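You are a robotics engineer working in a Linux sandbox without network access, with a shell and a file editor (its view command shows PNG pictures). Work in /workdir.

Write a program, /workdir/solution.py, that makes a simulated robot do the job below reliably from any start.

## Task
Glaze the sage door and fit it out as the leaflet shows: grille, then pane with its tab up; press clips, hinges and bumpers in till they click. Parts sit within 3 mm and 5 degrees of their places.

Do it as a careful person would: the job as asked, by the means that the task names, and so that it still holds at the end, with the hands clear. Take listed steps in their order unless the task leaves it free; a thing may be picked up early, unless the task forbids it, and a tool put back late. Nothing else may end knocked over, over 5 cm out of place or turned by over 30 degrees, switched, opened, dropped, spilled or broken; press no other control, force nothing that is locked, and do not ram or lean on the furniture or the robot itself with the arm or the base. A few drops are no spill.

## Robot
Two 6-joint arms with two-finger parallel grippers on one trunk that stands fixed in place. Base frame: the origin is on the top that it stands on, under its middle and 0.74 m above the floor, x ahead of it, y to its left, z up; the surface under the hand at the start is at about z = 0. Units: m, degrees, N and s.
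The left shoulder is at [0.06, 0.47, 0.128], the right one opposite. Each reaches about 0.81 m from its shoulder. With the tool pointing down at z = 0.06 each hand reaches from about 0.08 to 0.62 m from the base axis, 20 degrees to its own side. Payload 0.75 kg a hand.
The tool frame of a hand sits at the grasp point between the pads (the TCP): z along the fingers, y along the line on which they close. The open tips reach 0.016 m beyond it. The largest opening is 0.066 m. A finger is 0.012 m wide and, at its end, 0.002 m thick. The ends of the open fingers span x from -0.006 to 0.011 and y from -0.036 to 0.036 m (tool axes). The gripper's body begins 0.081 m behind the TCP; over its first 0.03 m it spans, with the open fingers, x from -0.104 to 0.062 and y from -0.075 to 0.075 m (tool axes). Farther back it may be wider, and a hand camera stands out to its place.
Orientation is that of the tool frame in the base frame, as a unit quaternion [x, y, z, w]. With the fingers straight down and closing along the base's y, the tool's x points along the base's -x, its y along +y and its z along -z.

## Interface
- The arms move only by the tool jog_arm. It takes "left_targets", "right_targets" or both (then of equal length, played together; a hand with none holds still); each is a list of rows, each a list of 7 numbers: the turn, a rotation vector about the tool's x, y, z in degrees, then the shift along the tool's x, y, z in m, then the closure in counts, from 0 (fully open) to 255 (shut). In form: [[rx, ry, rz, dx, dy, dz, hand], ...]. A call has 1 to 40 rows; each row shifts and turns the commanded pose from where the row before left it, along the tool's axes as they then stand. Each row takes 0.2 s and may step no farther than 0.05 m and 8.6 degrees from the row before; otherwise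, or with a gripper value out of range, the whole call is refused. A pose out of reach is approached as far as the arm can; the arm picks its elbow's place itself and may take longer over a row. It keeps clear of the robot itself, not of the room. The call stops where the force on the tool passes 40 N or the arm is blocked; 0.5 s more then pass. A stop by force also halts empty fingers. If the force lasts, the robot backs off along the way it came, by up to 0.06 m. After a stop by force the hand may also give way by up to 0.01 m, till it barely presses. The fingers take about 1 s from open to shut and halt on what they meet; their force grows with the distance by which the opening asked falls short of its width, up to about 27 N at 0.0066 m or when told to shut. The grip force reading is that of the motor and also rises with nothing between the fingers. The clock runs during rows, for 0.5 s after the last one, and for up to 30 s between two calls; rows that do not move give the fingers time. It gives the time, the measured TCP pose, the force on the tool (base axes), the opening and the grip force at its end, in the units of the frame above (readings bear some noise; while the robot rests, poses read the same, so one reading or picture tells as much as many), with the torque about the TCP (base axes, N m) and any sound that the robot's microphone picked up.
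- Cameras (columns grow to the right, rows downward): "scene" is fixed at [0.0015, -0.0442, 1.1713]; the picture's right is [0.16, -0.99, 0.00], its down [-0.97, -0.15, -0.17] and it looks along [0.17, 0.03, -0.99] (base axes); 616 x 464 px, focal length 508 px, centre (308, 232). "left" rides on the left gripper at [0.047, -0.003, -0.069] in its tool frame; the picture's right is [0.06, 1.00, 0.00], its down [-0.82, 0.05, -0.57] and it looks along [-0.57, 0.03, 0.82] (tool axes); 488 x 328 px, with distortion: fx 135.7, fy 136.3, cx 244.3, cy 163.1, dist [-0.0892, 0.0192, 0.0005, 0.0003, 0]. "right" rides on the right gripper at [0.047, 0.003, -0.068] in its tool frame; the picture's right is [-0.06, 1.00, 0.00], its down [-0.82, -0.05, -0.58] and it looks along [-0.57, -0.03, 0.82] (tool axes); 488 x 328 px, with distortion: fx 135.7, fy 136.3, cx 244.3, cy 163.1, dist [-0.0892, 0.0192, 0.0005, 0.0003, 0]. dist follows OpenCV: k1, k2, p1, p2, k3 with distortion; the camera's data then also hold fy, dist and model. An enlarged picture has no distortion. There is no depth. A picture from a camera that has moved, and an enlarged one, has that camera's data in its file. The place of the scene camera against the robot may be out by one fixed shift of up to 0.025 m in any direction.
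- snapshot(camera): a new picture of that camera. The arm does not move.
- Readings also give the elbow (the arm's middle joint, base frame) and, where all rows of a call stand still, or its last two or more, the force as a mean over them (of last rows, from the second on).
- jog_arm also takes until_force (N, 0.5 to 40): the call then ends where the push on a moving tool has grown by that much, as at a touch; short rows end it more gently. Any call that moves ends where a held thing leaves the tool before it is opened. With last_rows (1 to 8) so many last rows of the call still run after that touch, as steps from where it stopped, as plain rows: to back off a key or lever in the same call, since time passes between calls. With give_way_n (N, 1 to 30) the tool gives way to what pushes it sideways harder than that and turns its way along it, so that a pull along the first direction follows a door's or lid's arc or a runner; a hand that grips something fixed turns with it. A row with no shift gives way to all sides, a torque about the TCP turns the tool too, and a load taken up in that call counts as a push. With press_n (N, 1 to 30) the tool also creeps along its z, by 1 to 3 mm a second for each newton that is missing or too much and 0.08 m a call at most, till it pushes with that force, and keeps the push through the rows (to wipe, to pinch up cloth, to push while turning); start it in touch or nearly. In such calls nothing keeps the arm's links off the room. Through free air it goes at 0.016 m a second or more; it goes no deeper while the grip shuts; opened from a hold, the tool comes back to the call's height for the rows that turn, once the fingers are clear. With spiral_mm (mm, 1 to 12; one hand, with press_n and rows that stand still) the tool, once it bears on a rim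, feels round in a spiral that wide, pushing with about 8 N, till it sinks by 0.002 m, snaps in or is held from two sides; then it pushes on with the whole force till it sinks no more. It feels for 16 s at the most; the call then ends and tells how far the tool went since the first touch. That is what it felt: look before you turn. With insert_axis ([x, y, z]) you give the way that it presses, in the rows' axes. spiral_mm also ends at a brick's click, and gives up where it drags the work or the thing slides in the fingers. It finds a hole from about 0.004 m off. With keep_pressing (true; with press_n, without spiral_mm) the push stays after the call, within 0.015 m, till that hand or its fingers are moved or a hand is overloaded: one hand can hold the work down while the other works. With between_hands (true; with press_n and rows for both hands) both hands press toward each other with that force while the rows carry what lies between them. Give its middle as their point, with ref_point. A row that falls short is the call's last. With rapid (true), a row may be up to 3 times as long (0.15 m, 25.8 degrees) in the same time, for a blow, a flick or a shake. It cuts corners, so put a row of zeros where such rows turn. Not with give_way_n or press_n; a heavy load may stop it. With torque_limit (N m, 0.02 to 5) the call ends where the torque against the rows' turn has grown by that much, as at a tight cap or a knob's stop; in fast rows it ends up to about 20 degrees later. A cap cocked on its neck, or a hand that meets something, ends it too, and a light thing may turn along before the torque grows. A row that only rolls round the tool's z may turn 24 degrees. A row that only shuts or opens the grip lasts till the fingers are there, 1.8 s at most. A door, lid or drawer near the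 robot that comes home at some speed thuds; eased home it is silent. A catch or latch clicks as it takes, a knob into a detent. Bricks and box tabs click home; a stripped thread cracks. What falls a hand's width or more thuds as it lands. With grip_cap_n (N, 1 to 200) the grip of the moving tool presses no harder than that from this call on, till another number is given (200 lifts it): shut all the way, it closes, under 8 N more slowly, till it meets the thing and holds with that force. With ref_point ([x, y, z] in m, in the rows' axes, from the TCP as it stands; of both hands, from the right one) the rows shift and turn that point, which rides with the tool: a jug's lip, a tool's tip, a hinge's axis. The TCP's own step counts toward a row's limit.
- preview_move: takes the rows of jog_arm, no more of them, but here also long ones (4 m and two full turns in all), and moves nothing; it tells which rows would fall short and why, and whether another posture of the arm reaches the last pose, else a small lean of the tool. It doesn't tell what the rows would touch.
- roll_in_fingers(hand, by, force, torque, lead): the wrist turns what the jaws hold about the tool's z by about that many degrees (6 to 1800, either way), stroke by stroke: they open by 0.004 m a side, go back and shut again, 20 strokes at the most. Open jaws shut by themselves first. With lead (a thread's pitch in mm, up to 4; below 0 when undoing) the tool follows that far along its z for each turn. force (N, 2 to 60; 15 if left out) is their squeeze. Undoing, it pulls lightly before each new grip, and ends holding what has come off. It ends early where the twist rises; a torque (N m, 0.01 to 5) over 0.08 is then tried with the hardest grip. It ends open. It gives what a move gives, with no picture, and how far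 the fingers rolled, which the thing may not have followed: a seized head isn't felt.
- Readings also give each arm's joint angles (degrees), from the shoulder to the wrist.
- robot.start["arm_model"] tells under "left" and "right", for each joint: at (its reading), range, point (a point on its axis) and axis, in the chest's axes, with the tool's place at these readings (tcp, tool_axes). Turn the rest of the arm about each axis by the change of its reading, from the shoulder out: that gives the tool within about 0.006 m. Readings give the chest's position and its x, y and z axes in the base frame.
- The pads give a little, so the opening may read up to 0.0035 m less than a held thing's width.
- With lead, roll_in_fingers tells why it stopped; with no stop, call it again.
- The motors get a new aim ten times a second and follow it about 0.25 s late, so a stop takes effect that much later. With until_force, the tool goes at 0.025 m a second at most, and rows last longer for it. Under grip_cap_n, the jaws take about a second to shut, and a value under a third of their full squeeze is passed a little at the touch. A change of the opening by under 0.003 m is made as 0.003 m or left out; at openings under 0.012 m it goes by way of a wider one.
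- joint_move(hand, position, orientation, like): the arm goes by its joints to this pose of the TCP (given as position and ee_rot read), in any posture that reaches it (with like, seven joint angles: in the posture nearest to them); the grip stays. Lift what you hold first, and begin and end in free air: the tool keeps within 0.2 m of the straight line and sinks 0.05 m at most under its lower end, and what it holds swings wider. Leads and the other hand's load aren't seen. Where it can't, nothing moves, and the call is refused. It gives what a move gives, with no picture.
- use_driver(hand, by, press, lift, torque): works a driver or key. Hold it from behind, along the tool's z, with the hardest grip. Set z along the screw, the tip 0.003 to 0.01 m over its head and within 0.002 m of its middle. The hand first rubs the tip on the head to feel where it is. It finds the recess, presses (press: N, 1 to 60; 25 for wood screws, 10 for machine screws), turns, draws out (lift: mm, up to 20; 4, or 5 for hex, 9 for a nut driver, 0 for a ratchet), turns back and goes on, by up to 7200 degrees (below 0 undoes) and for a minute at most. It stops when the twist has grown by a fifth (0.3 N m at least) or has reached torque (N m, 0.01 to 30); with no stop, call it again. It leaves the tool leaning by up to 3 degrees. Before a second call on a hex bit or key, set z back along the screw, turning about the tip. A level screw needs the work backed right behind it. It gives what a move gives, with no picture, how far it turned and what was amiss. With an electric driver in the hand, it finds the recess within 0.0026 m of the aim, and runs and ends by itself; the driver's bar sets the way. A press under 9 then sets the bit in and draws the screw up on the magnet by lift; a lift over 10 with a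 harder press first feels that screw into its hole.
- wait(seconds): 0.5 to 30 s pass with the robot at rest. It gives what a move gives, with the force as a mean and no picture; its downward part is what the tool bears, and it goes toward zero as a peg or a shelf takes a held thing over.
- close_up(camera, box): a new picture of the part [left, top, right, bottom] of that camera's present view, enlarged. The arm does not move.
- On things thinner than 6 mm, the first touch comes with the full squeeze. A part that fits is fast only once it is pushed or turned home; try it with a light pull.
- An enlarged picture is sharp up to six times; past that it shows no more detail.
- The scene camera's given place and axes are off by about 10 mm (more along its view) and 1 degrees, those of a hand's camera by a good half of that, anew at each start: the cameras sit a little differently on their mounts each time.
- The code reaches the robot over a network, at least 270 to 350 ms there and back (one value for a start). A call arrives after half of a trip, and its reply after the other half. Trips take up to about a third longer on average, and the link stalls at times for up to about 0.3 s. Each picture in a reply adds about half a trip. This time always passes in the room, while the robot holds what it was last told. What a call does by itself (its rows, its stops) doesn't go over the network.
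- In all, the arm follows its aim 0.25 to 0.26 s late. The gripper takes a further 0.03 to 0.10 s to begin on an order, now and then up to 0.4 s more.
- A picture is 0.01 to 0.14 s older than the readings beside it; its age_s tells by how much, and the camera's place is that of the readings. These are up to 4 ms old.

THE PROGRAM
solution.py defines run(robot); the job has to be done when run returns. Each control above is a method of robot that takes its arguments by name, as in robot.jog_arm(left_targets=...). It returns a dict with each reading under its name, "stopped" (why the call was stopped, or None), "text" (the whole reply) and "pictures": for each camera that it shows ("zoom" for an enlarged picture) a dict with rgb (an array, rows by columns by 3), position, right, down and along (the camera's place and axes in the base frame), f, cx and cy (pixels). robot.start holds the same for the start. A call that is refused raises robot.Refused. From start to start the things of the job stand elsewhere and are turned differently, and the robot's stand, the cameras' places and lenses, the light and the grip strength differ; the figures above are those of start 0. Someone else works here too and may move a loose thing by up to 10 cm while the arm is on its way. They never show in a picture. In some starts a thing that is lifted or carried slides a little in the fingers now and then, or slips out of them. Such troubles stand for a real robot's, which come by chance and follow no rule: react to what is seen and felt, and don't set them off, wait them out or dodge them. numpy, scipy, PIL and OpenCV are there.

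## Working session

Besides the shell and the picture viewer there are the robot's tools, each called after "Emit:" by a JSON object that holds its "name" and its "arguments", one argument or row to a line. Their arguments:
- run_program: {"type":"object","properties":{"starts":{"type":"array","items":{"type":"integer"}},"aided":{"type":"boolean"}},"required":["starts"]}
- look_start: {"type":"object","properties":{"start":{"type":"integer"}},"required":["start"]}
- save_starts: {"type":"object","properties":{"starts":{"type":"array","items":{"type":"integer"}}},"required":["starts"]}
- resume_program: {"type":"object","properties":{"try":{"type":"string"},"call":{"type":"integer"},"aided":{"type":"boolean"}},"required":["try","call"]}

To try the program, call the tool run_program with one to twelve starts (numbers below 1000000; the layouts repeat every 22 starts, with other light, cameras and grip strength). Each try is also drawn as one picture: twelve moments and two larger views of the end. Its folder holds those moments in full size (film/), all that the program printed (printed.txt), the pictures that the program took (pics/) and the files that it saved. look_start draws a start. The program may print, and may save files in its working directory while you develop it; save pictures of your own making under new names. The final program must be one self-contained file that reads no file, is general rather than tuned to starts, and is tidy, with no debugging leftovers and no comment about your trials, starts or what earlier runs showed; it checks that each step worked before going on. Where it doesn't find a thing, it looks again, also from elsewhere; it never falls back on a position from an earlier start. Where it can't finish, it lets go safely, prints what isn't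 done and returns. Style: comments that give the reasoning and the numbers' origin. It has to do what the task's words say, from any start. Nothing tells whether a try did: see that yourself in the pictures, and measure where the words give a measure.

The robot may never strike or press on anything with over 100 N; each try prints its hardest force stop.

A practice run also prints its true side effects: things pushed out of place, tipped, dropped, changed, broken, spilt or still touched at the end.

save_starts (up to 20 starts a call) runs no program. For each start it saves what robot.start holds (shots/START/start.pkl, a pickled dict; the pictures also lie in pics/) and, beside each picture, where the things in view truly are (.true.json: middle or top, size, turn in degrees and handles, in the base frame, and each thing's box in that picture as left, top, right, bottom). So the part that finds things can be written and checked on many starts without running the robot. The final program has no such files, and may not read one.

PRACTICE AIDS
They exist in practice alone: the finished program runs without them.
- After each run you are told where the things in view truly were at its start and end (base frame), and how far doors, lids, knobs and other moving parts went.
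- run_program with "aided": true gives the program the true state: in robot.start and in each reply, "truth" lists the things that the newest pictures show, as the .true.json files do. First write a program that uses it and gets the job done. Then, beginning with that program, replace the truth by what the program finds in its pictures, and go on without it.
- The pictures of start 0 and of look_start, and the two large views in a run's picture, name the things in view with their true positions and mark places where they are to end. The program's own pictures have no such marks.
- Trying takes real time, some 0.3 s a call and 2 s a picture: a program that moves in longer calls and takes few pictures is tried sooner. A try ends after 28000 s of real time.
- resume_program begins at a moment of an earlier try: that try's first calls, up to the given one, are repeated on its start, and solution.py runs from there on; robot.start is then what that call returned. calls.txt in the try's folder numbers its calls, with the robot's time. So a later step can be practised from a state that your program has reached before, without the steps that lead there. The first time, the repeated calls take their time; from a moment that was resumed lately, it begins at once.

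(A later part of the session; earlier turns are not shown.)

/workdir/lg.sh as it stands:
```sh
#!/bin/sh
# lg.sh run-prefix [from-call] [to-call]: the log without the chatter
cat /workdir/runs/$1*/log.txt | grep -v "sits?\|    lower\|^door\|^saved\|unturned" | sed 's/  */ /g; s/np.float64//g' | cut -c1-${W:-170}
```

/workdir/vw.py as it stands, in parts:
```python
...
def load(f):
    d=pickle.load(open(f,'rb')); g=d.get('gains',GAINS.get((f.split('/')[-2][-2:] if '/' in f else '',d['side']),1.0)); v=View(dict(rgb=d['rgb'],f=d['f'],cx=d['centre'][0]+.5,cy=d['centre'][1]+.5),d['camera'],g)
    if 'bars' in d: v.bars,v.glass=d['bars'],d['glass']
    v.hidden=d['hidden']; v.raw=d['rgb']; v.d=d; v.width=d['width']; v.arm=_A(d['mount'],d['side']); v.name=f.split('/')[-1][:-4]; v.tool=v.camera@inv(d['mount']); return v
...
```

```bash
cd /workdir; ./lg.sh 032_start66 | awk '/SEAT bumper/{f=1} f' | head -70; echo ------; ./lg.sh 032_start70 | awk '/SEAT bumper/{f=1} f' | head -90
```

```text
SEAT bumper [-103. 148.]
LEG bumper right 371 costs 0.003 0.002 [ 253. -235.8 14.5 72.8 92. -107.2] tilts [2, 2] w 0.013 to [ 299.2 -84.1 55.6 -135.1 92. 44.9] False
 approach 373 0.700 0.833 [ 0.38 0.15 0.37 -0.03 -0.29 1.17]
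 approach 375 0.654 0.774 [ 0.38 -0.2 -0.04 0.19 0.07 0.88]
 round it 378 [ 0.18 0.78 -0.1 0.01 -0.13 -0.15] [-1. -1.3 -0.3]
 gripped 379 11.600 [ 0.41 0.72 -0.26 0.18 -0. 0.11]
 in hand 381 0.803 0.725 [-0.41 -0.15 0.35 -0.17 0.84 -0.01] w 11.600
 in hand 383 0.676 0.635 [ 0.27 0.17 -0.14 -0.11 1.55 0.01] w 11.600
 put 386 [ 1.68 -0.48 -0.41 0.22 0.02 -0.01]
 examine bumper 390 0.858 0.892 [ 298.9 -85.3 54.1 -134.6 91.6 45.5]
 examine bumper 392 0.821 0.857 [ 298.4 -84.8 55. -148.4 91.3 45.2]
 examined bumper [((0.86), (0.83)), ((0.82), (0.84))] [ 298.7 -85.1 55. -158.9 91.3 45.3]
LEG bumper left 392 costs 1.381 1.266 [298.7 -85.1 55. 45.3 92. 45.3] tilts [47, 45] w 0.013 to [232.3 140.8 50. 30. 0. 0. ] True
 approach 395 0.891 0.879 [-0.18 0.08 -1.6 0.34 1.27 -0.2 ]
 approach 397 0.826 0.828 [-0.03 -0.04 0.23 0.07 0.96 -0.02]
 round it 400 [ 0.32 1.73 -0.38 -0.42 -0.26 -0.14] [ 4. -4.9 2.9]
 gripped 401 0.000 [ 0.29 1.24 -0.34 -0.42 -0.33 -0.25]
TROUBLE 401 the fingers closed to 0 mm on the bumper
 examine bumper 406 0.801 0.795 [ 288.5 -93.6 54.6 -154.3 91.6 39.6]
 examine bumper 408 0.836 0.901 [ 288. -93.7 55. -121.6 93.4 40. ]
 examined bumper [((0.8), (0.85)), ((0.84), (0.79))] [ 288.3 -93.7 55. -109. 92.4 39.7]
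LEG bumper right 408 costs 1.282 0.202 [288.3 -93.7 55. 39.7 92. 39.7] tilts [18, 18] w 0.013 to [299.2 -84.1 55.6 44.9 92. 44.9] False
 approach 410 0.822 0.759 [ 0.12 0.2 0.09 -0.44 0.65 0.25]
 approach 412 0.853 0.901 [-0.37 -0.39 -0.13 0.26 -0.63 0.06]
 round it 416 [-0.85 0.19 1.11 0.03 -0.31 0.16] [-1.3 -1.5 -0.6]
 gripped 417 11.600 [ 1.11 -0.53 1.01 0.18 0.26 0.25]
 in hand 419 0.651 0.729 [ 2.24 -0.35 1.12 -0.08 -1.85 0. ] w 11.600
 in hand 421 0.721 0.761 [-0.87 -0.06 -0.13 -0.13 2.21 0.01] w 11.600
 put 424 [ 0.04 -0.29 0.07 -0.07 0.4 0.16]
 examine bumper 428 0.836 0.867 [ 299.6 -83.7 54.2 -129. 91.6 44.2]
 examine bumper 430 0.810 0.857 [ 299. -83.8 55.4 -139.1 91.4 44.2]
 examined bumper [((0.84), (0.81)), ((0.81), (0.83))] [ 299.3 -83.8 55.2 -139.7 91.4 44.2]
LEG bumper right 430 costs 1.174 0.331 [299.3 -83.8 55.2 44.2 92. 44.2] tilts [23, 23] w 0.013 to [299.2 -84.1 55.6 44.9 92. 44.9] False
 approach 432 0.821 0.783 [-0.5 -0.26 -0.09 -0.05 0.42 0.11]
 approach 434 0.811 0.738 [ 0.2 -0.18 -0.27 -0.01 0.6 0.06]
 round it 437 [ 0.22 0.74 -0.83 -0.03 0.07 -0.04] [ 0.1 0.1 -0.8]
 gripped 438 11.600 [-0.17 0.97 -0.9 0. -0.04 -0.03]
 in hand 440 0.686 0.508 [-0.9 -0.23 0.33 -0.08 -7.05 -0.01] w 11.600
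 in hand 442 0.694 0.537 [-0.54 0.16 -0.07 -0.19 -3.52 -0. ] w 11.600
 put 444 [-1.31 1.79 -0.17 -0.31 0.02 -0.16]
 examine bumper 448 0.837 0.867 [ 300.8 -84.9 54.1 -141.3 91.6 42.2]
 examine bumper 450 0.812 0.857 [ 300.5 -84.8 55.3 -129.8 91.7 42.2]
 examined bumper [((0.84), (0.82)), ((0.81), (0.82))] [ 300.6 -84.9 55. -145.5 91.6 42.2]
LEG bumper right 450 costs 1.169 0.331 [300.6 -84.9 55.1 42.2 92. 42.2] tilts [23, 23] w 0.013 to [299.2 -84.1 55.6 44.9 92. 44.9] False
 approach 452 0.832 0.786 [-0.49 -0.16 0.14 0.03 0.51 -0.13]
 approach 454 0.831 0.771 [ 0.57 -0.11 -0.22 -0.03 0.58 0. ]
 round it 457 [ 0.19 -0.52 -0.26 0.25 -0.07 -0.34] [-0.2 -1. 0.2]
 gripped 458 11.600 [ 0.96 1.12 -0.24 -0.06 0.21 0.07]
 in hand 460 0.815 0.878 [ 0.69 -0.45 0.53 -0.23 -0.48 -0.01] w 11.600
 in hand 462 0.846 0.927 [-0.25 -0.27 -0.18 -0.27 -0.4 -0.01] w 11.600
 put 464 [-0.26 0.75 -1.34 0.01 -0.14 0.04]
 examine bumper 468 0.815 0.855 [ 299.2 -86.3 54.1 -149.4 91.6 44.3]
 examine bumper 470 0.813 0.880 [ 299. -86.2 55.5 -100.4 91.3 44.1]
 examined bumper [((0.82), (0.82)), ((0.81), (0.83))] [ 299. -86.2 55.2 -122.3 91.3 44.3]
LEG bumper right 470 costs 1.175 0.331 [299. -86.2 55.2 44.3 92. 44.3] tilts [23, 23] w 0.013 to [299.2 -84.1 55.6 44.9 92. 44.9] False
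 approach 472 0.829 0.807 [-1.04 -0.23 0.3 0.09 0.38 0.01]
 approach 474 0.801 0.711 [ 0.56 0.21 -0.35 -0.03 0.64 -0.01]
 round it 477 [ 0.89 -0.24 -0.63 -0.03 0.22 0.09] [1.4 2.1 0.4]
 gripped 478 11.600 [ 0.76 -0.37 -0.68 0.1 0.25 0. ]
 in hand 480 0.832 0.902 [ 0.59 0.13 0.03 0.23 -0.53 0.01] w 11.600
 in hand 482 0.831 0.881 [-0.01 -0.11 0.06 0.23 -0.23 0.01] w 11.600
 put 484 [-0.33 -0.26 0.16 0.31 0.27 -0.1 ]
 examine bumper 488 0.872 0.892 [ 299.7 -83.9 54.2 -130.3 91.7 46.1]
 examine bumper 490 0.817 0.857 [ 299.1 -83.7 54.8 -124.7 91.1 45.6]
 examined bumper [((0.87), (0.82)), ((0.82), (0.78))] [ 299.4 -83.8 54.9 -103.9 91.3 45.9]
LEG bumper right 490 costs 1.176 0.331 [299.4 -83.8 54.9 45.9 92. 45.9] tilts [23, 23] w 0.013 to [299.2 -84.1 55.6 44.9 92. 44.9] False
 approach 492 0.806 0.762 [-0.58 -0.01 -0.08 0.07 0.43 0.15]
 approach 494 0.841 0.759 [ 0.54 -0.33 -0.27 0.06 0.46 0.02]
 round it 497 [-1.16 0.35 0.12 0.08 -0.28 -0.11] [-0.7 -1. -1.4]
 gripped 498 11.600 [-0. -0.06 0.07 0.2 0.02 -0.09]
------
SEAT bumper [-103. 148.]
LEG bumper right 392 costs 1.134 0.681 [ 122.3 -340.7 6.2 -135. 92. -135. ] tilts [33, 33] w 0.013 to [319.4 67.1 55.6 90.1 92. 90.1] False
 approach 395 0.681 0.750 [-1.45 -0.1 1.06 0.24 -0.39 0.94]
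 approach 397 0.684 0.810 [ 0.85 0.06 -0.8 -0.06 -0.29 0.03]
 round it 400 [-0.04 -0.76 -0.33 0.12 0.12 0.07] [0.6 0. 2.4]
 gripped 401 11.500 [-0.11 0.02 -0.37 0.05 0.06 -0.06]
 in hand 403 0.699 0.827 [ 0.72 -0.32 -0.74 0.05 -0.05 0. ] w 11.200
 in hand 405 0.722 0.750 [-0.07 -0.09 0.11 0.04 0.09 -0. ] w 11.200
 put 407 [-0.68 -0.05 -0.45 0.01 -0.21 -0.11]
 examine bumper 412 0.811 0.776 [315.9 65.9 55.5 -46.7 91.9 89.3]
 examine bumper 414 0.882 0.880 [316.3 66.2 54.3 -94.2 91.6 89.5]
 examined bumper [((0.81), (0.87)), ((0.88), (0.81))] [ 316. 66. 54.9 -111.5 91.7 89.4]
LEG bumper left 414 costs 1.381 1.266 [316. 66. 54.9 89.4 92. 89.4] tilts [47, 45] w 0.013 to [181.2 292. 50. 30. 0. 0. ] True
 approach 416 0.899 0.847 [-0.27 -0.09 -1.93 -0.56 0.12 -0.02]
 approach 418 0.805 0.678 [ 0.08 -0.07 0.18 -0.31 -0.07 -0.14]
 round it 421 [-0.65 -0.16 -0.01 -0.07 -0.15 -0.06] [-0.2 0.1 0.1]
 gripped 422 11.500 [-0.57 -0.17 -0.09 -0.07 -0.15 -0.06]
 in hand 424 0.943 0.958 [ 0.37 0.11 -0.11 0.07 -0.65 -0. ] w 11.500
 in hand 426 0.907 0.920 [-0.25 0.08 -2.61 0. -9.34 0. ] w 11.500
 door 428 0.982 163 [-1.46 0.43 -0.87]
 hole 0.000 0 [-1.46 0.43 -0.87]
 lined up 430 [-0.14 0.76 11.26 -0.06 0.02 -0.14]
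 peck 431 [ 0.39 -0.11 -3.16] [-0.13 0.27 0.1 ] [-0.1 -0.7 -0.6] 
 down 433 [-0.37 -0.62 1.36 -0.29 0.72 0.37] [ 0. 2.5 10.5]
 in 433 [-0.37 -0.62 1.36 -0.29 0.72 0.37]
 before press left 437 0.000 0.833 [ 0.6 -0.17 -0.25 -0.09 -1.91 -0.01]
 push 24 440 [ 1.72 -1.72 13.56] [180.32 292.87 58.86] snap
SEAT bumper [-103. -148.]
LEG bumper left 442 costs 3.205 0.202 [119.8 60.8 5.6 172.2 92. 172.2] tilts [18, 18] w 0.013 to [319.4 69.1 55.6 -89.9 92. -89.9] False
 approach 444 0.625 0.771 [-0.05 0.36 -0.05 -0.06 -0.08 -0.86]
 approach 446 0.656 0.827 [ 0.75 -0.01 0.01 0.05 -0.82 -0.3 ]
 round it 449 [ 0.69 0.4 -0.03 -0.2 -0.23 -0.01] [-1.5 1.8 0.4]
 gripped 450 11.500 [-0.42 0.48 -0.57 -0.19 -0.23 -0.01]
 in hand 452 0.565 0.569 [ 1.51 0.34 -0.4 0.37 -1. 0.02] w 11.500
 in hand 454 0.625 0.685 [-0.82 0.04 -0.04 0.23 0.79 -0.01] w 11.500
 put 456 [-0.06 0.87 0.4 -0.23 0.27 -0.19]
 examine bumper 460 0.811 0.807 [319.4 68.6 54. 106.3 91.5 -89. ]
 examine bumper 462 0.877 0.812 [319.9 69.2 54.7 100.4 91.9 -89. ]
 examined bumper [((0.81), (0.88)), ((0.88), (0.81))] [319.6 68.9 54.7 100.4 91.7 -89. ]
LEG bumper right 462 costs 1.381 1.266 [319.6 68.9 54.7 -89. 92. -89. ] tilts [47, 45] w 0.013 to [181.5 -4. 50. -75. 0. 0. ] True
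 approach 465 0.844 0.729 [-0.05 0.07 -2.88 0.63 -2.55 -0.03]
 approach 467 0.751 0.655 [ 0.95 0.16 1.74 -0.54 1.52 -0.04]
 round it 470 [ 0.12 1.25 0.63 -0.24 0.03 -0.24] [-1. -2.2 2.2]
 gripped 471 11.500 [ 0.13 -0.04 0.45 0.03 0.07 -0.44]
 in hand 473 0.783 0.696 [ 0.62 0.25 2.57 -0.09 5.4 0. ] w 11.500
 in hand 475 0.843 0.885 [-0.48 -0.09 -0.6 0.07 -1.96 -0. ] w 11.500
 door 477 0.877 157 [-0.81 1.06 -0.15]
 hole 0.700 7 [-0.81 1.06 -0.15]
 lined up 479 [ 1.05 -0.96 9.15 -0.02 -0.16 0.21]
 peck 480 [ 0.27 0.01 -4.18] [-0.08 -0. -0.02] [-0.1 0.3 0.4] 
 down 481 [-0.33 0.19 0.79 -0.08 -0.01 -0.02] [-1.2 -1.9 0.4]
 in 481 [-0.33 0.19 0.79 -0.08 -0.01 -0.02]
 before press right 485 10.000 0.857 [ 0.84 0.14 -0.5 -0.19 -0.25 0. ]
 push 24 488 [-2.68 0.95 18.62] [181.48 -3.95 59.37] 
 push 30 489 [-3.08 5.95 31.57] [181.24 -3.93 59.08] 
 push 35 490 [-3.01 5.54 33.72] [181.24 -4.07 58.97] 
 examine bumper 494 0.903 0.932 [181.4 -3.3 48.9 -0. 0.7 7.1]
 examine bumper 496 0.876 0.847 [180.8 -3. 49.6 -0.3 0.5 -1.4]
 examined bumper [((0.9), (0.88)), ((0.88), (0.9))] [181.1 -3.2 49.8 -0.1 0.6 9.9]
 before press right 498 10.000 0.773 [-0.62 0.22 0.31 0.51 0.56 -0.02]
 push 24 502 [-1.62 1.98 18.29] [182.87 -3.31 59.36] 
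 push 30 503 [-2.71 5.31 31.18] [182.56 -3.34 59.43] 
 push 35 504 [-2.51 7.16 34.04] [182.52 -3.33 59.42] 
 examine bumper 508 0.892 0.909 [181.5 -3.2 49.7 0. 0.3 41.2]
 examine bumper 510 0.875 0.915 [ 181. -3.1 49.9 -0.3 0.1 -166.4]
 examined bumper [((0.89), (0.9)), ((0.87), (0.89))] [181.3 -3.2 50.1 -0.1 0.3 174.3]
 before press right 512 10.000 0.835 [-0.51 0.35 -0.28 0.32 0.14 -0.02]
 push 24 515 [-1.97 2.22 19.86] [183.4 -3.04 59.36] 
 push 30 516 [-3.28 2.24 28.95] [183.22 -3.32 59.03] 
 push 35 517 [-3.78 2.68 31.24] [183.12 -3.49 58.92] 
 examine bumper 521 0.878 0.886 [181.4 -3.4 49.5 -0. 0.3 53.5]
 examine bumper 523 0.843 0.898 [180.8 -3. 49.9 -0.3 0.3 -63.2]
 examined bumper [((0.88), (0.84)), ((0.84), (0.9))] [181.1 -3.2 50.1 -0.6 0.1 -40. ]
 before press right 525 10.000 0.855 [-0.36 0.1 -0.25 -0.54 -0.44 0.03]
 push 24 529 [-1.65 3.13 16.27] [183.74 -4.2 59.28] 
 push 30 530 [-3.44 5.23 30.57] [183.56 -4. 59.05] 
 push 35 531 [-2.93 8.12 33.95] [183.57 -4.07 59.04] 
 examine bumper 535 0.882 0.886 [181.6 -3.8 50. -0. 0. 164.8]
 examine bumper 537 0.919 0.915 [181.1 -3.4 49.7 -0.3 0. -2. ]
 examined bumper [((0.88), (0.91)), ((0.92), (0.88))] [181.4 -3.6 50.1 0.1 0.1 -42.6]
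 before press right 539 10.000 0.874 [-0.12 0.15 -0.05 -0.13 0.03 -0.01]
 push 24 543 [-0.9 4.16 17.52] [184.01 -3.23 59.28] 
 push 30 544 [-3.41 3.12 27.31] [183.48 -3.17 59.14] 
 examine bumper 548 0.905 0.955 [181.7 -3.5 49.4 0. 0.3 106.9]
 examine bumper 550 0.868 0.898 [ 180.9 -3.1 49.6 -0.9 0. -126.9]
 examined bumper [((0.9), (0.91)), ((0.87), (0.89))] [181.4 -3.4 50. -0.4 0.3 97.2]
 before press right 552 10.000 0.849 [-0.27 0.03 0.15 0.54 0.86 0. ]
 push 24 556 [-1.55 4.59 18.1 ] [184.14 -3.42 59.29] 
 push 30 557 [-2.33 7.12 31.85] [183.89 -3.27 58.97] 
 push 35 558 [-2.94 5.21 30.52] [184.11 -3.61 59.06] 
```

```bash
cd /workdir; ls runs/032_start70 | head -20; cat dev.py; grep -n "snap" runs/032_start70/mycalls.txt | cut -c1-200; sed -n 478,492p runs/032_start70/mycalls.txt | cut -c1-300
```

```text
calls.txt
film
film.png
log.txt
mycalls.txt
pics
printed.txt
solution.py
state131.pkl
state156.pkl
state179.pkl
state209.pkl
state237.pkl
state273.pkl
state301.pkl
state355.pkl
state392.pkl
state442.pkl
state55.pkl
v055_leaflet.pkl
# ---- development helpers (never part of the final program)
import pickle, time, traceback
LOG = open('log.txt', 'w')
def say(*a):
    def f(x):
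        if isinstance(x, np.ndarray): return np.array2string(x, precision=2, suppress_small=True, max_line_width=250)
        if isinstance(x, float): return '%.3f' % x
        return str(x)
    LOG.write(' '.join(f(x) for x in a) + '\n'); LOG.flush()
class Spy:
    def __init__(s, robot): s.r = robot; s.start = robot.start; s.Refused = robot.Refused; s.n = 0; s.cap = 2100; s.last = robot.start; s.calls = open('mycalls.txt', 'w'); s.truth = {}
    def __getattr__(s, name):
        def call(**k):
            r = getattr(s.r, name)(**k); s.n += 1
            if name != 'close_up': s.last = r
            if r.get('time', 0) > s.cap: s.cap += 300; raise TimeoutError('dev cap')
            if 'truth' in r: s.truth = r['truth']
            opts = {a: (len(b) if a.endswith('targets') else b) for a, b in k.items()}
            side = 'left' if 'left_targets' in k else 'right'
            extra = {a: b for a, b in r.items() if a not in s.start and a not in ('truth',)}
            if 'lick' in r.get('text','') or r.get('stopped') or 'press_n' in k: extra['text'] = [l for l in r['text'].splitlines() if not l.startswith(('left_','right_','chest','time'))]
            s.calls.write(f"{s.n} {name} {opts} " + (f"t={r.get('time')} p={r.get(side+'_position')} F={r.get(side+'_ft_force')} w={r.get(side+'_width')} g={r.get(side+'_grasp_force')} stop={r.get('stopped')} {extra}" if name != 'close_up' else '') + '\n'); s.calls.flush()
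            return r
        return call
def keep(view, tag, **extra):
    d = dict(rgb=view.raw, f=view.f, centre=view.centre, camera=view.camera, hidden=view.hidden.copy(), width=view.width, side=view.arm.side, mount=view.arm.mount(), n=view.arm.robot.n, truth=view.arm.robot.truth, gains=np.median(view.arm.balances,axis=0), bars=view.bars, glass=view.glass, **extra)
    pickle.dump(d, open('v%03d_%s.pkl' % (view.arm.robot.n, tag), 'wb'))
_sight = Cell.sight_door
def _sight2(s, view, rough=False):
    f = fit_door(view, s.door, rough); e = step_between(s.door, f.T)
    say('door', view.arm.side, view.arm.robot.n, 'share', f.share, f.count, 'mm', e[:3] * 1e3, 'deg', np.degrees(e[3:]))
    return _sight(s, view, rough)
Cell.sight_door = _sight2
def P6(T): return np.r_[T[:3,3]*1e3, heading(T[:3,0]), degrees_between(T[:3,2],Z), heading(T[:3,2])].round(1)
def D6(A,B): x=step_between(A,B); return np.r_[x[:3]*1e3,np.degrees(x[3:])]
def save_state(cell, name=None):
    n=cell.left.robot.n; name=name or 'state%d.pkl'%n; say('saved',name)
    pickle.dump(dict(parts=[(p.kind.name,p.T,p.seat and cell.seats.index(p.seat)) for p in getattr(cell,'parts',[])],leaflet=cell.room.boxes['leaflet'],door=cell.door, n=cell.left.robot.n, start={k: v for k, v in cell.left.robot.start.items() if k != 'pictures'},
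        arms=[{k: v for k, v in vars(a).items() if k not in ('robot', 'room')} for a in cell.arms],
        sightings=[(cell.arms.index(s[0]),) + s[1:] for s in cell.calibration.sightings]), open(name, 'wb'))
def load_state(robot, name):
    S = pickle.load(open(name, 'rb')); robot.start = S['start']; cell = globals().get('Job', Stock)(robot)
    for a, d in zip(cell.arms, S['arms']): vars(a).update(d)
    cell.calibration.door = S['door']; cell.calibration.sightings = [(cell.arms[s[0]],) + s[1:] for s in S['sightings']]; cell.fence_door()
    if 'leaflet' in S: cell.room.boxes['leaflet']=S['leaflet']
    else: cell.fence_leaflet(cell.door @ shift(JIG_HALF[0] + 0.016, -0.04, -DOOR_TOP), 0.31)
    robot.n = S['n']
    for k,T,i in S.get('parts',[]):
        p=Part(globals()[k],T); cell.record(p,T)
        if i is not None: p.seat=cell.seats[i]; p.seat.part=p
    return cell
207:207 jog_arm {'left_targets': 8} t=514.0 p=[0.3681, 0.1432, 0.0744] F=[0.7, -0.8, 18.0] w=0.0 g=23.3 stop=None {'left_mean force': [0.8, -0.37, 17.63], 'right_mean force': [0.05, -0.18, -0.27], "le
235:235 jog_arm {'left_targets': 8} t=582.5 p=[0.281, 0.2693, 0.0745] F=[6.7, -2.5, 29.0] w=0.0 g=22.3 stop=None {'left_mean force': [6.3, -2.1, 26.6], 'right_mean force': [-0.19, -0.08, 0.23], "left 
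271:271 jog_arm {'right_targets': 8} t=656.4 p=[0.2859, 0.0161, 0.0786] F=[0.2, 0.6, 19.6] w=0.0 g=23.5 stop=None {'left_mean force': [0.12, 0.32, 0.42], 'right_mean force': [0.14, 0.5, 18.87], "right
299:299 jog_arm {'left_targets': 8} t=714.3 p=[0.2101, 0.143, 0.0747] F=[2.2, -3.1, 16.2] w=0.0 g=22.2 stop=None {'left_mean force': [1.42, -3.1, 15.9], 'right_mean force': [-0.12, -0.27, -0.32], "lef
353:353 jog_arm {'left_targets': 8} t=835.1 p=[0.3876, 0.2446, 0.0897] F=[3.1, 0.2, 30.8] w=0.0 g=23.0 stop=None {'left_mean force': [3.71, -0.66, 29.05], 'right_mean force': [0.04, 0.06, -0.18], "lef
390:390 jog_arm {'left_targets': 8} t=919.2 p=[0.3892, 0.044, 0.0893] F=[2.8, -2.6, 31.0] w=0.0 g=22.6 stop=None {'left_mean force': [3.21, -2.67, 29.83], 'right_mean force': [-0.24, 0.19, -0.27], "le
439:439 jog_arm {'left_targets': 6} t=1055.3 p=[0.1874, 0.2924, 0.0751] F=[-1.8, 1.2, 7.6] w=0.0 g=23.5 stop=None {"left joints allow a turn about the tool's z of": [230.0, -120.0], 'heard': 'snap'}
478 jog_arm {'right_targets': 6} t=1149.3 p=[0.1816, -0.0116, 0.0824] F=[0.1, 0.6, -0.5] w=0.0115 g=29.8 stop=None {"right joints allow a turn about the tool's z of": [90.0, -260.0]}
479 jog_arm {'right_targets': 4} t=1151.1 p=[0.1808, -0.0125, 0.076] F=[-0.6, -1.5, -0.2] w=0.0115 g=29.9 stop=None {"right joints allow a turn about the tool's z of": [90.0, -260.0]}
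480 jog_arm {'right_targets': 5} t=1153.1 p=[0.1816, -0.0111, 0.0697] F=[-0.1, 0.3, 0.4] w=0.0115 g=30.1 stop=None {"right joints allow a turn about the tool's z of": [90.0, -250.0]}
481 jog_arm {'right_targets': 4} t=1154.8 p=[0.1814, -0.0107, 0.0677] F=[-1.2, -1.9, 0.4] w=0.0115 g=30.3 stop=None {"right joints allow a turn about the tool's z of": [90.0, -250.0]}
482 jog_arm {'right_targets': 1} t=1156.0 p=[0.1823, -0.011, 0.0675] F=[-1.0, -0.5, -1.0] w=0.0255 g=0.1 stop=None {'left_mean force': [0.12, 0.32, 0.01], 'right_mean force': [-0.45, -1.04, 0.59], "right joints allow a turn about the tool's z of": [90.0, -250.0]}
483 jog_arm {'right_targets': 7} t=1158.4 p=[0.1892, -0.0388, 0.0935] F=[0.2, -0.4, -0.8] w=0.0255 g=0.2 stop=None {"right joints allow a turn about the tool's z of": [90.0, -260.0]}
484 jog_arm {'right_targets': 11} t=1161.9 p=[0.1892, -0.0082, 0.1135] F=[-1.2, -1.9, -1.0] w=0.0 g=20.6 stop=None {"right joints allow a turn about the tool's z of": [60.0, -280.0]}
485 close_up {'camera': 'right', 'box': [195, 98, 277, 153]} 
486 jog_arm {'right_targets': 6} t=1164.6 p=[0.187, -0.0078, 0.0838] F=[-0.3, -1.9, -1.1] w=0.0 g=20.5 stop=None {"right joints allow a turn about the tool's z of": [60.0, -280.0]}
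487 jog_arm {'right_targets': 6} t=1166.7 p=[0.187, -0.0064, 0.0795] F=[0.7, -2.4, 6.2] w=0.0 g=20.6 stop=None {"right joints allow a turn about the tool's z of": [60.0, -280.0]}
488 jog_arm {'right_targets': 8} t=1169.1 p=[0.1866, -0.0073, 0.0789] F=[-3.3, 0.6, 19.3] w=0.0 g=20.7 stop=None {'left_mean force': [-0.09, 0.26, 0.29], 'right_mean force': [-2.68, 0.95, 18.62], "right joints allow a turn about the tool's z of": [60.0, -280.0]}
489 jog_arm {'right_targets': 8} t=1171.7 p=[0.1861, -0.0071, 0.0788] F=[-3.0, 5.0, 30.8] w=0.0 g=21.0 stop=None {'left_mean force': [0.38, 0.24, 0.01], 'right_mean force': [-3.08, 5.95, 31.57], "right joints allow a turn about the tool's z of": [60.0, -280.0]}
490 jog_arm {'right_targets': 8} t=1174.2 p=[0.1861, -0.0072, 0.0787] F=[-3.8, 4.5, 33.8] w=0.0 g=21.0 stop=None {'left_mean force': [0.11, -0.21, 0.19], 'right_mean force': [-3.01, 5.54, 33.72], "right joints allow a turn about the tool's z of": [60.0, -280.0]}
491 jog_arm {'right_targets': 5} t=1176.1 p=[0.1865, -0.0066, 0.0802] F=[0.0, -2.2, 1.9] w=0.0 g=21.1 stop=None {"right joints allow a turn about the tool's z of": [60.0, -280.0]}
492 jog_arm {'right_targets': 6} t=1178.3 p=[0.1877, -0.0067, 0.1053] F=[1.6, 4.0, 0.3] w=0.0 g=20.4 stop=None {"right joints allow a turn about the tool's z of": [60.0, -280.0]}
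```

```bash
cd /workdir; ls runs/032_start70/v*bumper* | head -40; cat vw.py | head -60; cat show.py
```

```text
runs/032_start70/v103_bumper_ex.pkl
runs/032_start70/v105_bumper_ex.pkl
runs/032_start70/v124_bumper_ex.pkl
runs/032_start70/v126_bumper_ex.pkl
runs/032_start70/v395_bumper_ap.pkl
runs/032_start70/v397_bumper_ap.pkl
runs/032_start70/v403_bumper_ih.pkl
runs/032_start70/v405_bumper_ih.pkl
runs/032_start70/v412_bumper_ex.pkl
runs/032_start70/v414_bumper_ex.pkl
runs/032_start70/v416_bumper_ap.pkl
runs/032_start70/v418_bumper_ap.pkl
runs/032_start70/v424_bumper_ih.pkl
runs/032_start70/v426_bumper_ih.pkl
runs/032_start70/v437_bumper_bp.pkl
runs/032_start70/v444_bumper_ap.pkl
runs/032_start70/v446_bumper_ap.pkl
runs/032_start70/v452_bumper_ih.pkl
runs/032_start70/v454_bumper_ih.pkl
runs/032_start70/v460_bumper_ex.pkl
runs/032_start70/v462_bumper_ex.pkl
runs/032_start70/v465_bumper_ap.pkl
runs/032_start70/v467_bumper_ap.pkl
runs/032_start70/v473_bumper_ih.pkl
runs/032_start70/v475_bumper_ih.pkl
runs/032_start70/v485_bumper_bp.pkl
runs/032_start70/v494_bumper_ex.pkl
runs/032_start70/v496_bumper_ex.pkl
runs/032_start70/v498_bumper_bp.pkl
runs/032_start70/v508_bumper_ex.pkl
runs/032_start70/v510_bumper_ex.pkl
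runs/032_start70/v512_bumper_bp.pkl
runs/032_start70/v521_bumper_ex.pkl
runs/032_start70/v523_bumper_ex.pkl
runs/032_start70/v525_bumper_bp.pkl
runs/032_start70/v535_bumper_ex.pkl
runs/032_start70/v537_bumper_ex.pkl
runs/032_start70/v539_bumper_bp.pkl
runs/032_start70/v548_bumper_ex.pkl
runs/032_start70/v550_bumper_ex.pkl
import pickle,glob,sys; sys.path[:0]=['/workdir']
from lib import *
from PIL import Image,ImageDraw
np.set_printoptions(precision=2,suppress=True,linewidth=200)
import os
GAINS=pickle.load(open('/workdir/tmp/gains.pkl','rb')) if os.path.exists('/workdir/tmp/gains.pkl') else {}
class _A:
    def __init__(s,m,side): s.m=m; s.side=side
    def mount(s): return s.m
def load(f):
    d=pickle.load(open(f,'rb')); g=d.get('gains',GAINS.get((f.split('/')[-2][-2:] if '/' in f else '',d['side']),1.0)); v=View(dict(rgb=d['rgb'],f=d['f'],cx=d['centre'][0]+.5,cy=d['centre'][1]+.5),d['camera'],g)
    if 'bars' in d: v.bars,v.glass=d['bars'],d['glass']
    v.hidden=d['hidden']; v.raw=d['rgb']; v.d=d; v.width=d['width']; v.arm=_A(d['mount'],d['side']); v.name=f.split('/')[-1][:-4]; v.tool=v.camera@inv(d['mount']); return v
def loads(pat): return [load(f) for f in sorted(glob.glob(pat))]
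def draw(v,marks=(),k=1,gamma=1,label=None):
    im=(255*(v.raw/255.)**gamma).astype(np.uint8); im=cv2.resize(im,None,fx=k,fy=k,interpolation=cv2.INTER_CUBIC)
    for uv,c in marks:
        for p in np.atleast_2d(uv):
            p=(p+.5)*k-.5
            if abs(p).max()<5000: cv2.circle(im,(int(round(p[0]*8)),int(round(p[1]*8))),7,c,-1,cv2.LINE_AA,3)
    cv2.putText(im,label or v.name,(3,13),0,.45,(255,255,0),1,cv2.LINE_AA); return im
def sheet(ims,cols,out='/workdir/tmp/a.png',scale=1):
    h=max(i.shape[0] for i in ims); w=max(i.shape[1] for i in ims); rows=-(-len(ims)//cols)
    S=np.zeros((rows*h,cols*w,3),np.uint8)
    for n,i in enumerate(ims):
        if i.ndim==2: i=np.dstack([i]*3)
        S[n//cols*h:n//cols*h+i.shape[0],n%cols*w:n%cols*w+i.shape[1]]=i
    if scale!=1: S=cv2.resize(S,None,fx=scale,fy=scale,interpolation=cv2.INTER_AREA)
    Image.fromarray(S).save(out)
if __name__=='__main__':
    sheet([draw(v,gamma=float(sys.argv[4]) if len(sys.argv)>4 else 1) for v in loads(sys.argv[1])],int(sys.argv[2]),scale=float(sys.argv[3]) if len(sys.argv)>3 else 1)
def rect(v,T,xr,yr,k=4,gamma=1,grid=10):
    """plane z=0 of pose T; x to the right, y down; k px per mm"""
    x,y=np.meshgrid(np.arange(xr[0],xr[1],1/k),np.arange(yr[0],yr[1],1/k)); uv=v.pixels(np.dstack([x,y,0*x])/1000,T).astype(np.float32)
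    im=cv2.remap((255*(v.raw/255.)**gamma).astype(np.uint8),uv[...,0],uv[...,1],cv2.INTER_CUBIC); o=im.copy()
    for a in range(-(-xr[0]//grid)*grid,xr[1],grid): cv2.line(o,(int((a-xr[0])*k),0),(int((a-xr[0])*k),9999),(255,0,0) if a==0 else (0,255,255),1); cv2.putText(im,str(a),(int((a-xr[0])*k)+1,10),0,.3,(255,255,0)); cv2.putText(o,str(a),(int((a-xr[0])*k)+1,10),0,.3,(255,255,0))
    for a in range(-(-yr[0]//grid)*grid,yr[1],grid): cv2.line(o,(0,int((a-yr[0])*k)),(9999,int((a-yr[0])*k)),(255,0,0) if a==0 else (0,255,255),1); cv2.putText(im,str(a),(0,int((a-yr[0])*k)),0,.3,(255,255,0)); cv2.putText(o,str(a),(0,int((a-yr[0])*k)),0,.3,(255,255,0))
    return cv2.addWeighted(im,.7,o,.3,0)
def tri(pairs):
    A=np.zeros((3,3)); b=np.zeros(3); rays=[]
    for v,p in pairs:
        d=unit(v.camera[:3,:3]@np.r_[(np.array(p)-v.centre)/v.f,1]); M=np.eye(3)-np.outer(d,d); A+=M; b+=M@v.camera[:3,3]
    P=np.linalg.solve(A,b); return P,[round(norm(v.pixels(P)-p),1) for v,p in pairs]
import sys
from vw import *
import lib
SH=dict(grille=GRILLE,pane=PANE,clip=CLIP,bumper=BUMPER,hinge=HINGE)
def overlay(v,k=1):
    m=[]; sh=[s for n,s in SH.items() if n in v.name]
    T=v.d.get('T')
    if T is not None:
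        e=DOOR_FACE if (v.name.endswith('5') or 'door' in v.name or not sh) else sh[0].edges(apply(inv(T),v.camera[:3,3]))
        uv=v.pixels(e[:,:3],T); m=[(uv[v.shows(uv)],(255,0,0))]
    return draw(v,m,k)
if __name__=='__main__':
    V=[v for p in sys.argv[3:] for v in loads(p)]
    sheet([overlay(v) for v in V],int(sys.argv[1]),scale=float(sys.argv[2]))
```

```bash
cd /workdir; cat > tmp/tr.py <<'E'
import sys,pickle,glob
for f in sorted(sum([glob.glob(p) for p in sys.argv[2:]],[])):
    d=pickle.load(open(f,'rb')); t=d['truth']
    things = t if isinstance(t,list) else t.get('things',t)
    print(f.split('/')[-1], [ {k:v for k,v in x.items() if k not in ('box','size','handles')} for x in things if sys.argv[1] in str(x.get('name',''))])
E
python3 tmp/tr.py bumper 'runs/032_start70/v4[3-9]*bumper*' 'runs/032_start70/v50*bumper*' | cut -c1-400; tail -5 runs/032_start70/printed.txt; python3 show.py 4 1 'runs/032_start70/v4[6-9]*' 
```

```text
v437_bumper_bp.pkl [{'name': 'stem bumper', 'centre': [0.181, 0.293, 0.052], 'yaw': 6.0, 'tilt': 0, 'foot_top_z': [0.044, 0.06]}]
v444_bumper_ap.pkl [{'name': 'stem bumper', 'centre': [0.12, 0.063, 0.006], 'yaw': 81.0, 'tilt': 92, 'foot_top_z': [-0.003, 0.015]}]
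v446_bumper_ap.pkl [{'name': 'stem bumper', 'centre': [0.12, 0.063, 0.006], 'yaw': 81.0, 'tilt': 92, 'foot_top_z': [-0.003, 0.015]}]
v452_bumper_ih.pkl [{'name': 'stem bumper', 'centre': [0.122, 0.063, 0.034], 'yaw': 83.0, 'tilt': 93, 'foot_top_z': [0.025, 0.043]}]
v454_bumper_ih.pkl [{'name': 'stem bumper', 'centre': [0.319, 0.07, 0.075], 'yaw': -179.0, 'tilt': 92, 'foot_top_z': [0.066, 0.083]}]
v460_bumper_ex.pkl [{'name': 'stem bumper', 'centre': [0.32, 0.069, 0.056], 'yaw': -179.0, 'tilt': 92, 'foot_top_z': [0.047, 0.064]}]
v462_bumper_ex.pkl [{'name': 'stem bumper', 'centre': [0.32, 0.069, 0.056], 'yaw': -179.0, 'tilt': 92, 'foot_top_z': [0.047, 0.064]}]
v465_bumper_ap.pkl [{'name': 'stem bumper', 'centre': [0.32, 0.069, 0.056], 'yaw': -179.0, 'tilt': 92, 'foot_top_z': [0.047, 0.064]}]
v467_bumper_ap.pkl [{'name': 'stem bumper', 'centre': [0.32, 0.069, 0.056], 'yaw': -179.0, 'tilt': 92, 'foot_top_z': [0.047, 0.064]}]
v473_bumper_ih.pkl [{'name': 'stem bumper', 'centre': [0.319, 0.068, 0.078], 'yaw': -178.0, 'tilt': 92, 'foot_top_z': [0.069, 0.087]}]
v475_bumper_ih.pkl [{'name': 'stem bumper', 'centre': [0.188, -0.025, 0.078], 'yaw': 42.0, 'tilt': 2, 'foot_top_z': [0.069, 0.086]}]
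v485_bumper_bp.pkl [{'name': 'stem bumper', 'centre': [0.182, -0.002, 0.052], 'yaw': 43.0, 'tilt': 0, 'foot_top_z': [0.044, 0.06]}]
v494_bumper_ex.pkl [{'name': 'stem bumper', 'centre': [0.182, -0.002, 0.052], 'yaw': 43.0, 'tilt': 0, 'foot_top_z': [0.044, 0.06]}]
v496_bumper_ex.pkl [{'name': 'stem bumper', 'centre': [0.182, -0.002, 0.052], 'yaw': 43.0, 'tilt': 0, 'foot_top_z': [0.044, 0.06]}]
v498_bumper_bp.pkl [{'name': 'stem bumper', 'centre': [0.182, -0.002, 0.052], 'yaw': 43.0, 'tilt': 0, 'foot_top_z': [0.044, 0.06]}]
v508_bumper_ex.pkl [{'name': 'stem bumper', 'centre': [0.182, -0.002, 0.052], 'yaw': 46.0, 'tilt': 0, 'foot_top_z': [0.044, 0.06]}]
  File "solution.py", line 1955, in persist
    raise DeadEnd(f"{what} fails again and again")
<run_path>.DeadEnd: fitting a bumper fails again and again

Not in place: bumper 674 calls 117 s cpu
```

View /workdir/tmp/a.png

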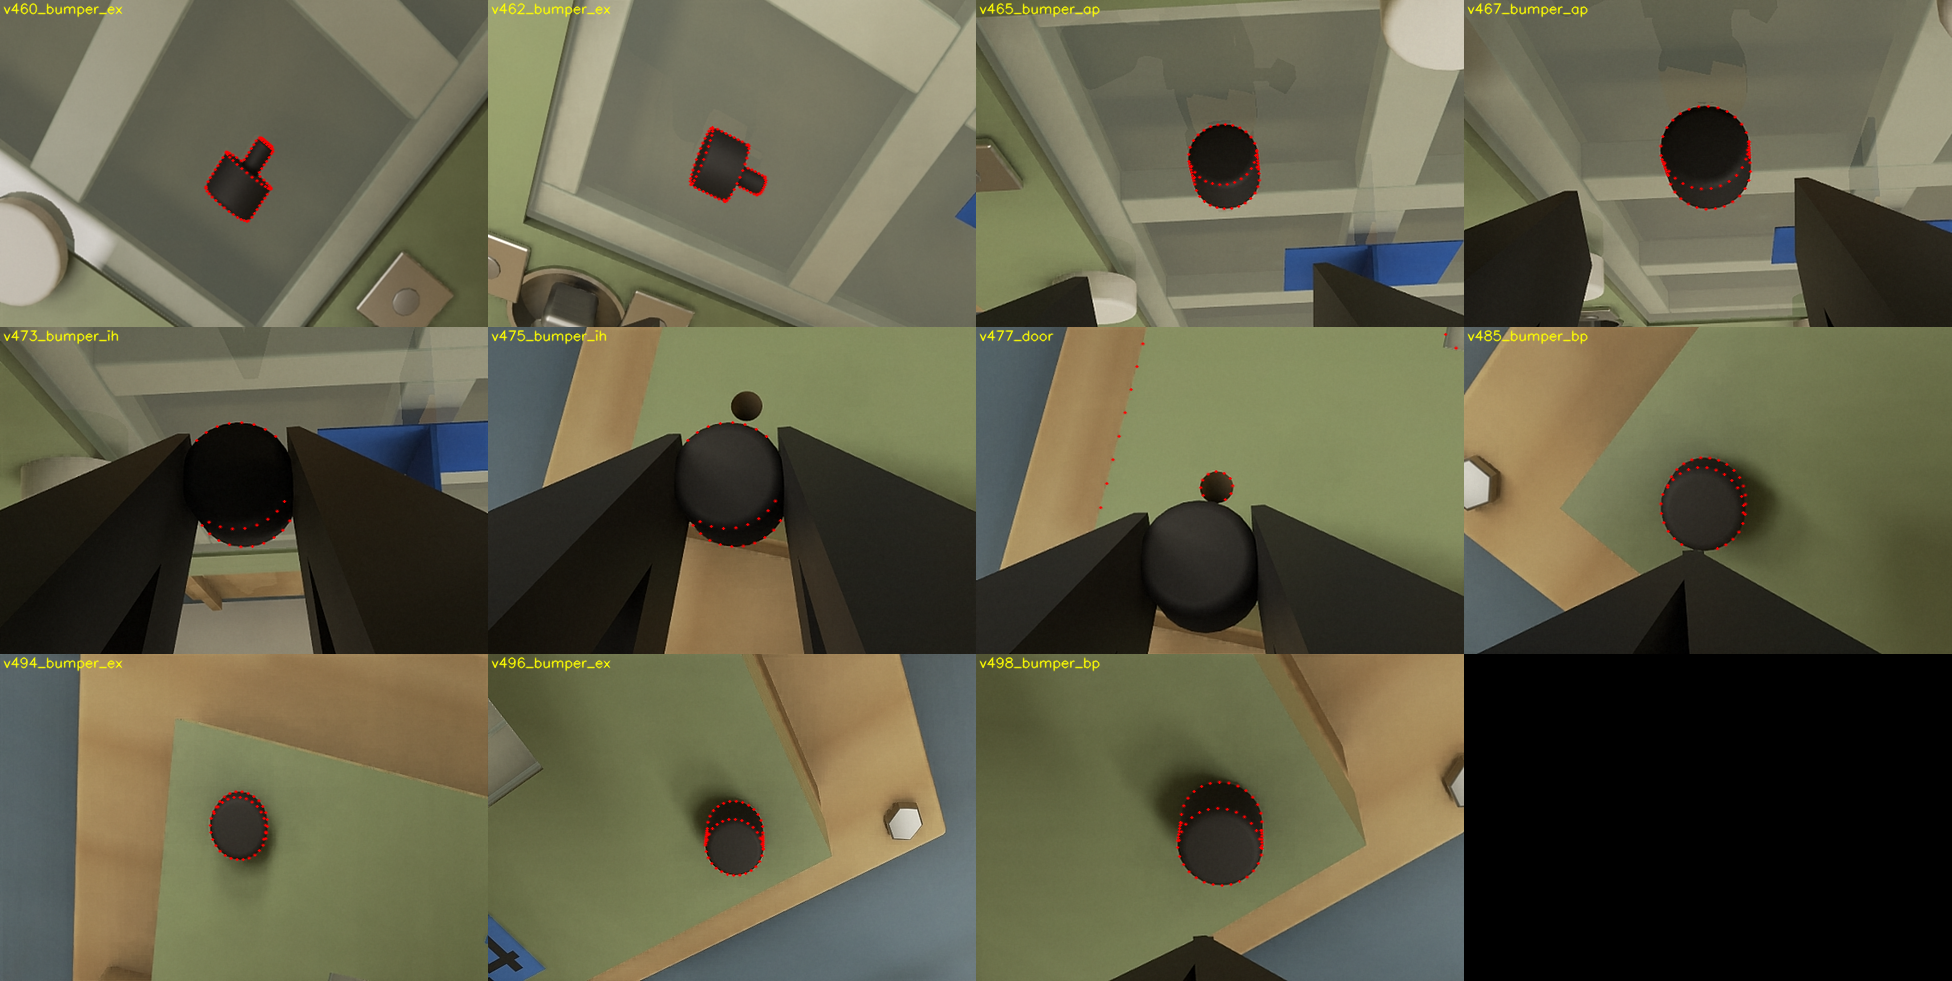

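```bash
cd /workdir; for s in 66 67 68 69 70 71 72 73 74 75 76 77; do echo "== $s"; ./lg.sh 032_start$s | awk '/SEAT bumper/{f=1} f' | grep "SEAT\|before press\|push\| in [0-9]" | head -12; done
```

```text
== 66
SEAT bumper [-103. 148.]
== 67
SEAT bumper [-103. 148.]
 in 564 [ 0.05 0.2 0.93 -0.52 -0.58 -0.47]
 before press left 569 0.000 0.834 [-0. -1.18 -1.16 -1.15 0.93 -0.01]
 push 24 572 [ 0.74 -2.16 12.32] [237.37 246.29 58.71] snap
SEAT bumper [-103. -148.]
 in 628 [ 0.17 0.45 -0.12 0.76 -0.6 0.14]
 before press right 632 0.000 0.831 [ 0.54 0.24 0.4 -1.33 -1.14 -0.06]
 push 24 636 [-0.49 -0.51 13.62] [241.59 -50.53 59.64] 
 push 30 637 [-0.88 1. 30.66] [241.51 -50.97 58.73] snap
== 68
SEAT bumper [-103. 148.]
 in 455 [ 0.35 0.61 1.24 0.03 -0.29 0.34]
 before press left 459 0.000 0.860 [-0.07 0.1 -0.93 0.1 -0.02 0.02]
 push 24 462 [-0.5 -2.2 15.19] [230.33 145.27 59.18] snap
SEAT bumper [-103. -148.]
 in 511 [-1.01 -0.46 1.26 0.21 -0.39 0.19]
 before press right 515 0.000 0.831 [ 1.2 0.13 -0.7 -1.78 -0.93 0.09]
 push 24 518 [ 0.54 1.72 14.94] [ 232.6 -149.65 58.94] snap
== 69
SEAT bumper [-103. 148.]
 in 490 [ 0.75 -0.03 1.11 0.36 -0.5 0.05]
 before press left 494 0.000 0.794 [-0.21 0.55 -0.34 -0.71 0.17 0.06]
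 push 24 497 [ 1.22 -2. 14.34] [229.07 244.45 58.73] snap
SEAT bumper [-103. -148.]
 in 584 [ 1.17 0.52 0.83 0.41 -0. -0.36]
 before press right 589 0.000 0.856 [-1.41 0.01 -0.96 0.5 0.93 0.02]
 push 24 593 [ 0.85 2.31 17.02] [231.78 -55.33 58.96] snap
== 70
SEAT bumper [-103. 148.]
 in 433 [-0.37 -0.62 1.36 -0.29 0.72 0.37]
 before press left 437 0.000 0.833 [ 0.6 -0.17 -0.25 -0.09 -1.91 -0.01]
 push 24 440 [ 1.72 -1.72 13.56] [180.32 292.87 58.86] snap
SEAT bumper [-103. -148.]
 in 481 [-0.33 0.19 0.79 -0.08 -0.01 -0.02]
 before press right 485 10.000 0.857 [ 0.84 0.14 -0.5 -0.19 -0.25 0. ]
 push 24 488 [-2.68 0.95 18.62] [181.48 -3.95 59.37] 
 push 30 489 [-3.08 5.95 31.57] [181.24 -3.93 59.08] 
 push 35 490 [-3.01 5.54 33.72] [181.24 -4.07 58.97] 
 before press right 498 10.000 0.773 [-0.62 0.22 0.31 0.51 0.56 -0.02]
 push 24 502 [-1.62 1.98 18.29] [182.87 -3.31 59.36] 
== 71
SEAT bumper [-103. 148.]
 in 660 [-0.17 0.38 3.96 -0.18 -0.34 0.05]
 before press left 665 0.000 0.902 [ 0.04 -0.64 -2.96 -1.24 0.59 -0.06]
 push 24 668 [ 1.99 -1.74 14.15] [230.44 242.66 58.96] snap
SEAT bumper [-103. -148.]
 in 717 [ 1.02 0.55 1.37 0.54 -0.12 0.16]
 before press right 722 0.000 0.847 [-1.11 0.5 -0.69 1.23 1.21 -0.03]
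 push 24 725 [ 0.9 3.53 16.48] [232.07 -58.57 58.86] snap
== 72
SEAT bumper [-103. 148.]
 in 471 [ 0.96 0.03 1.73 -0.44 -0.78 0.15]
 before press left 476 0.000 0.715 [-0.65 -0.13 -0.81 -1.48 1.32 0.22]
 push 24 480 [-1.11 -1.5 16.3 ] [235.63 142.55 59.22] snap
SEAT bumper [-103. -148.]
 in 543 [ 1.36 -0.19 1.15 -0.16 -0.66 -0.45]
 before press right 547 0.000 0.777 [-1.45 -0.6 -1.7 0.43 0.8 -0.07]
 push 24 550 [-1.56 1.01 16.67] [ 233.78 -152.25 58.68] snap
== 73
SEAT bumper [-103. 148.]
 in 611 [-0.59 0.01 0.22 -0.2 0.21 0.2 ]
 before press left 615 0.000 0.806 [ 0.78 -0.33 0.5 0.38 -0.43 0.01]
 push 24 618 [ 1.11 -3.2 15.79] [231.12 245.5 58.65] snap
SEAT bumper [-103. -148.]
 in 666 [ 1.24 0.06 0.52 -0.13 -0.74 0.19]
 before press right 670 0.000 0.859 [ 0.14 0.53 -0.5 -1.27 -0.67 0.09]
 push 24 673 [ 0.42 1.5 17.99] [233.85 -52.17 58.88] snap
== 74
SEAT bumper [-103. 148.]
 in 411 [ 0.21 -0.49 1.17 -0.65 0.1 -0.16]
 before press right 415 0.000 0.777 [-1.11 -0.36 -1.1 -0.1 0.19 -0.02]
 push 24 418 [ 0.54 1.29 15.72] [229.42 47.11 59.79] snap
SEAT bumper [-103. -148.]
 in 504 [-0.31 -0.69 1.15 -0.35 -0.48 -0.31]
 before press right 508 0.000 0.782 [ 0.37 0.52 -1.32 0.19 0.49 0.03]
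 push 24 511 [ 1.88 2.33 12.78] [ 230.64 -250.71 59.09] snap
== 75
SEAT bumper [-103. 148.]
 in 593 [-0.53 -0.32 0.24 -0.26 0.02 0.03]
 before press left 597 0.000 0.838 [-0.58 -0.73 0.63 0.32 -0.71 -0.05]
 push 24 600 [ 0.88 -0.87 14.81] [230.73 194.88 58.75] snap
SEAT bumper [-103. -148.]
 in 622 [ 0.67 -0.83 1.38 0.02 -0.54 -0.03]
 before press right 626 0.000 0.849 [ 0.14 0.52 -0.75 -0.86 -0.02 0. ]
 push 24 630 [ 0.48 0.58 17.7 ] [ 232.78 -102.22 58.89] snap
== 76
SEAT bumper [-103. 148.]
 in 397 [ 0.84 -1.04 1.31 -0.34 -0.85 -0. ]
 before press right 401 0.000 0.835 [ 0.01 -0.32 -0.79 -0.03 0.04 0. ]
 push 24 405 [ 1.82 2.41 17.14] [233.6 46.66 59.77] snap
SEAT bumper [-103. -148.]
 in 548 [ 0.02 -0.48 1.72 -0.22 -0.69 -0.02]
 before press right 552 0.000 0.845 [-0.1 -0.25 -1.04 -0.06 -0.56 0.02]
 push 24 555 [ 3.89 1.96 12.22] [ 230.84 -250.8 58.95] snap
== 77
SEAT bumper [-103. 148.]
 in 505 [ 0.2 0.46 1.1 0.22 0. -0.15]
 before press left 509 0.000 0.765 [-0.04 -0.2 -1.11 -0.51 0.18 0. ]
 push 24 512 [-0.31 -0.43 19.35] [231.99 244.24 58.68] snap
SEAT bumper [-103. -148.]
 in 538 [ 0.53 -0.74 1.51 -0.42 -0.62 -0.08]
 before press right 542 0.000 0.843 [-0.53 0.38 -0.66 -0.84 -0.73 0.02]
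 push 24 545 [ 1.22 2.22 18.64] [232.83 -49.34 59.17] snap
```

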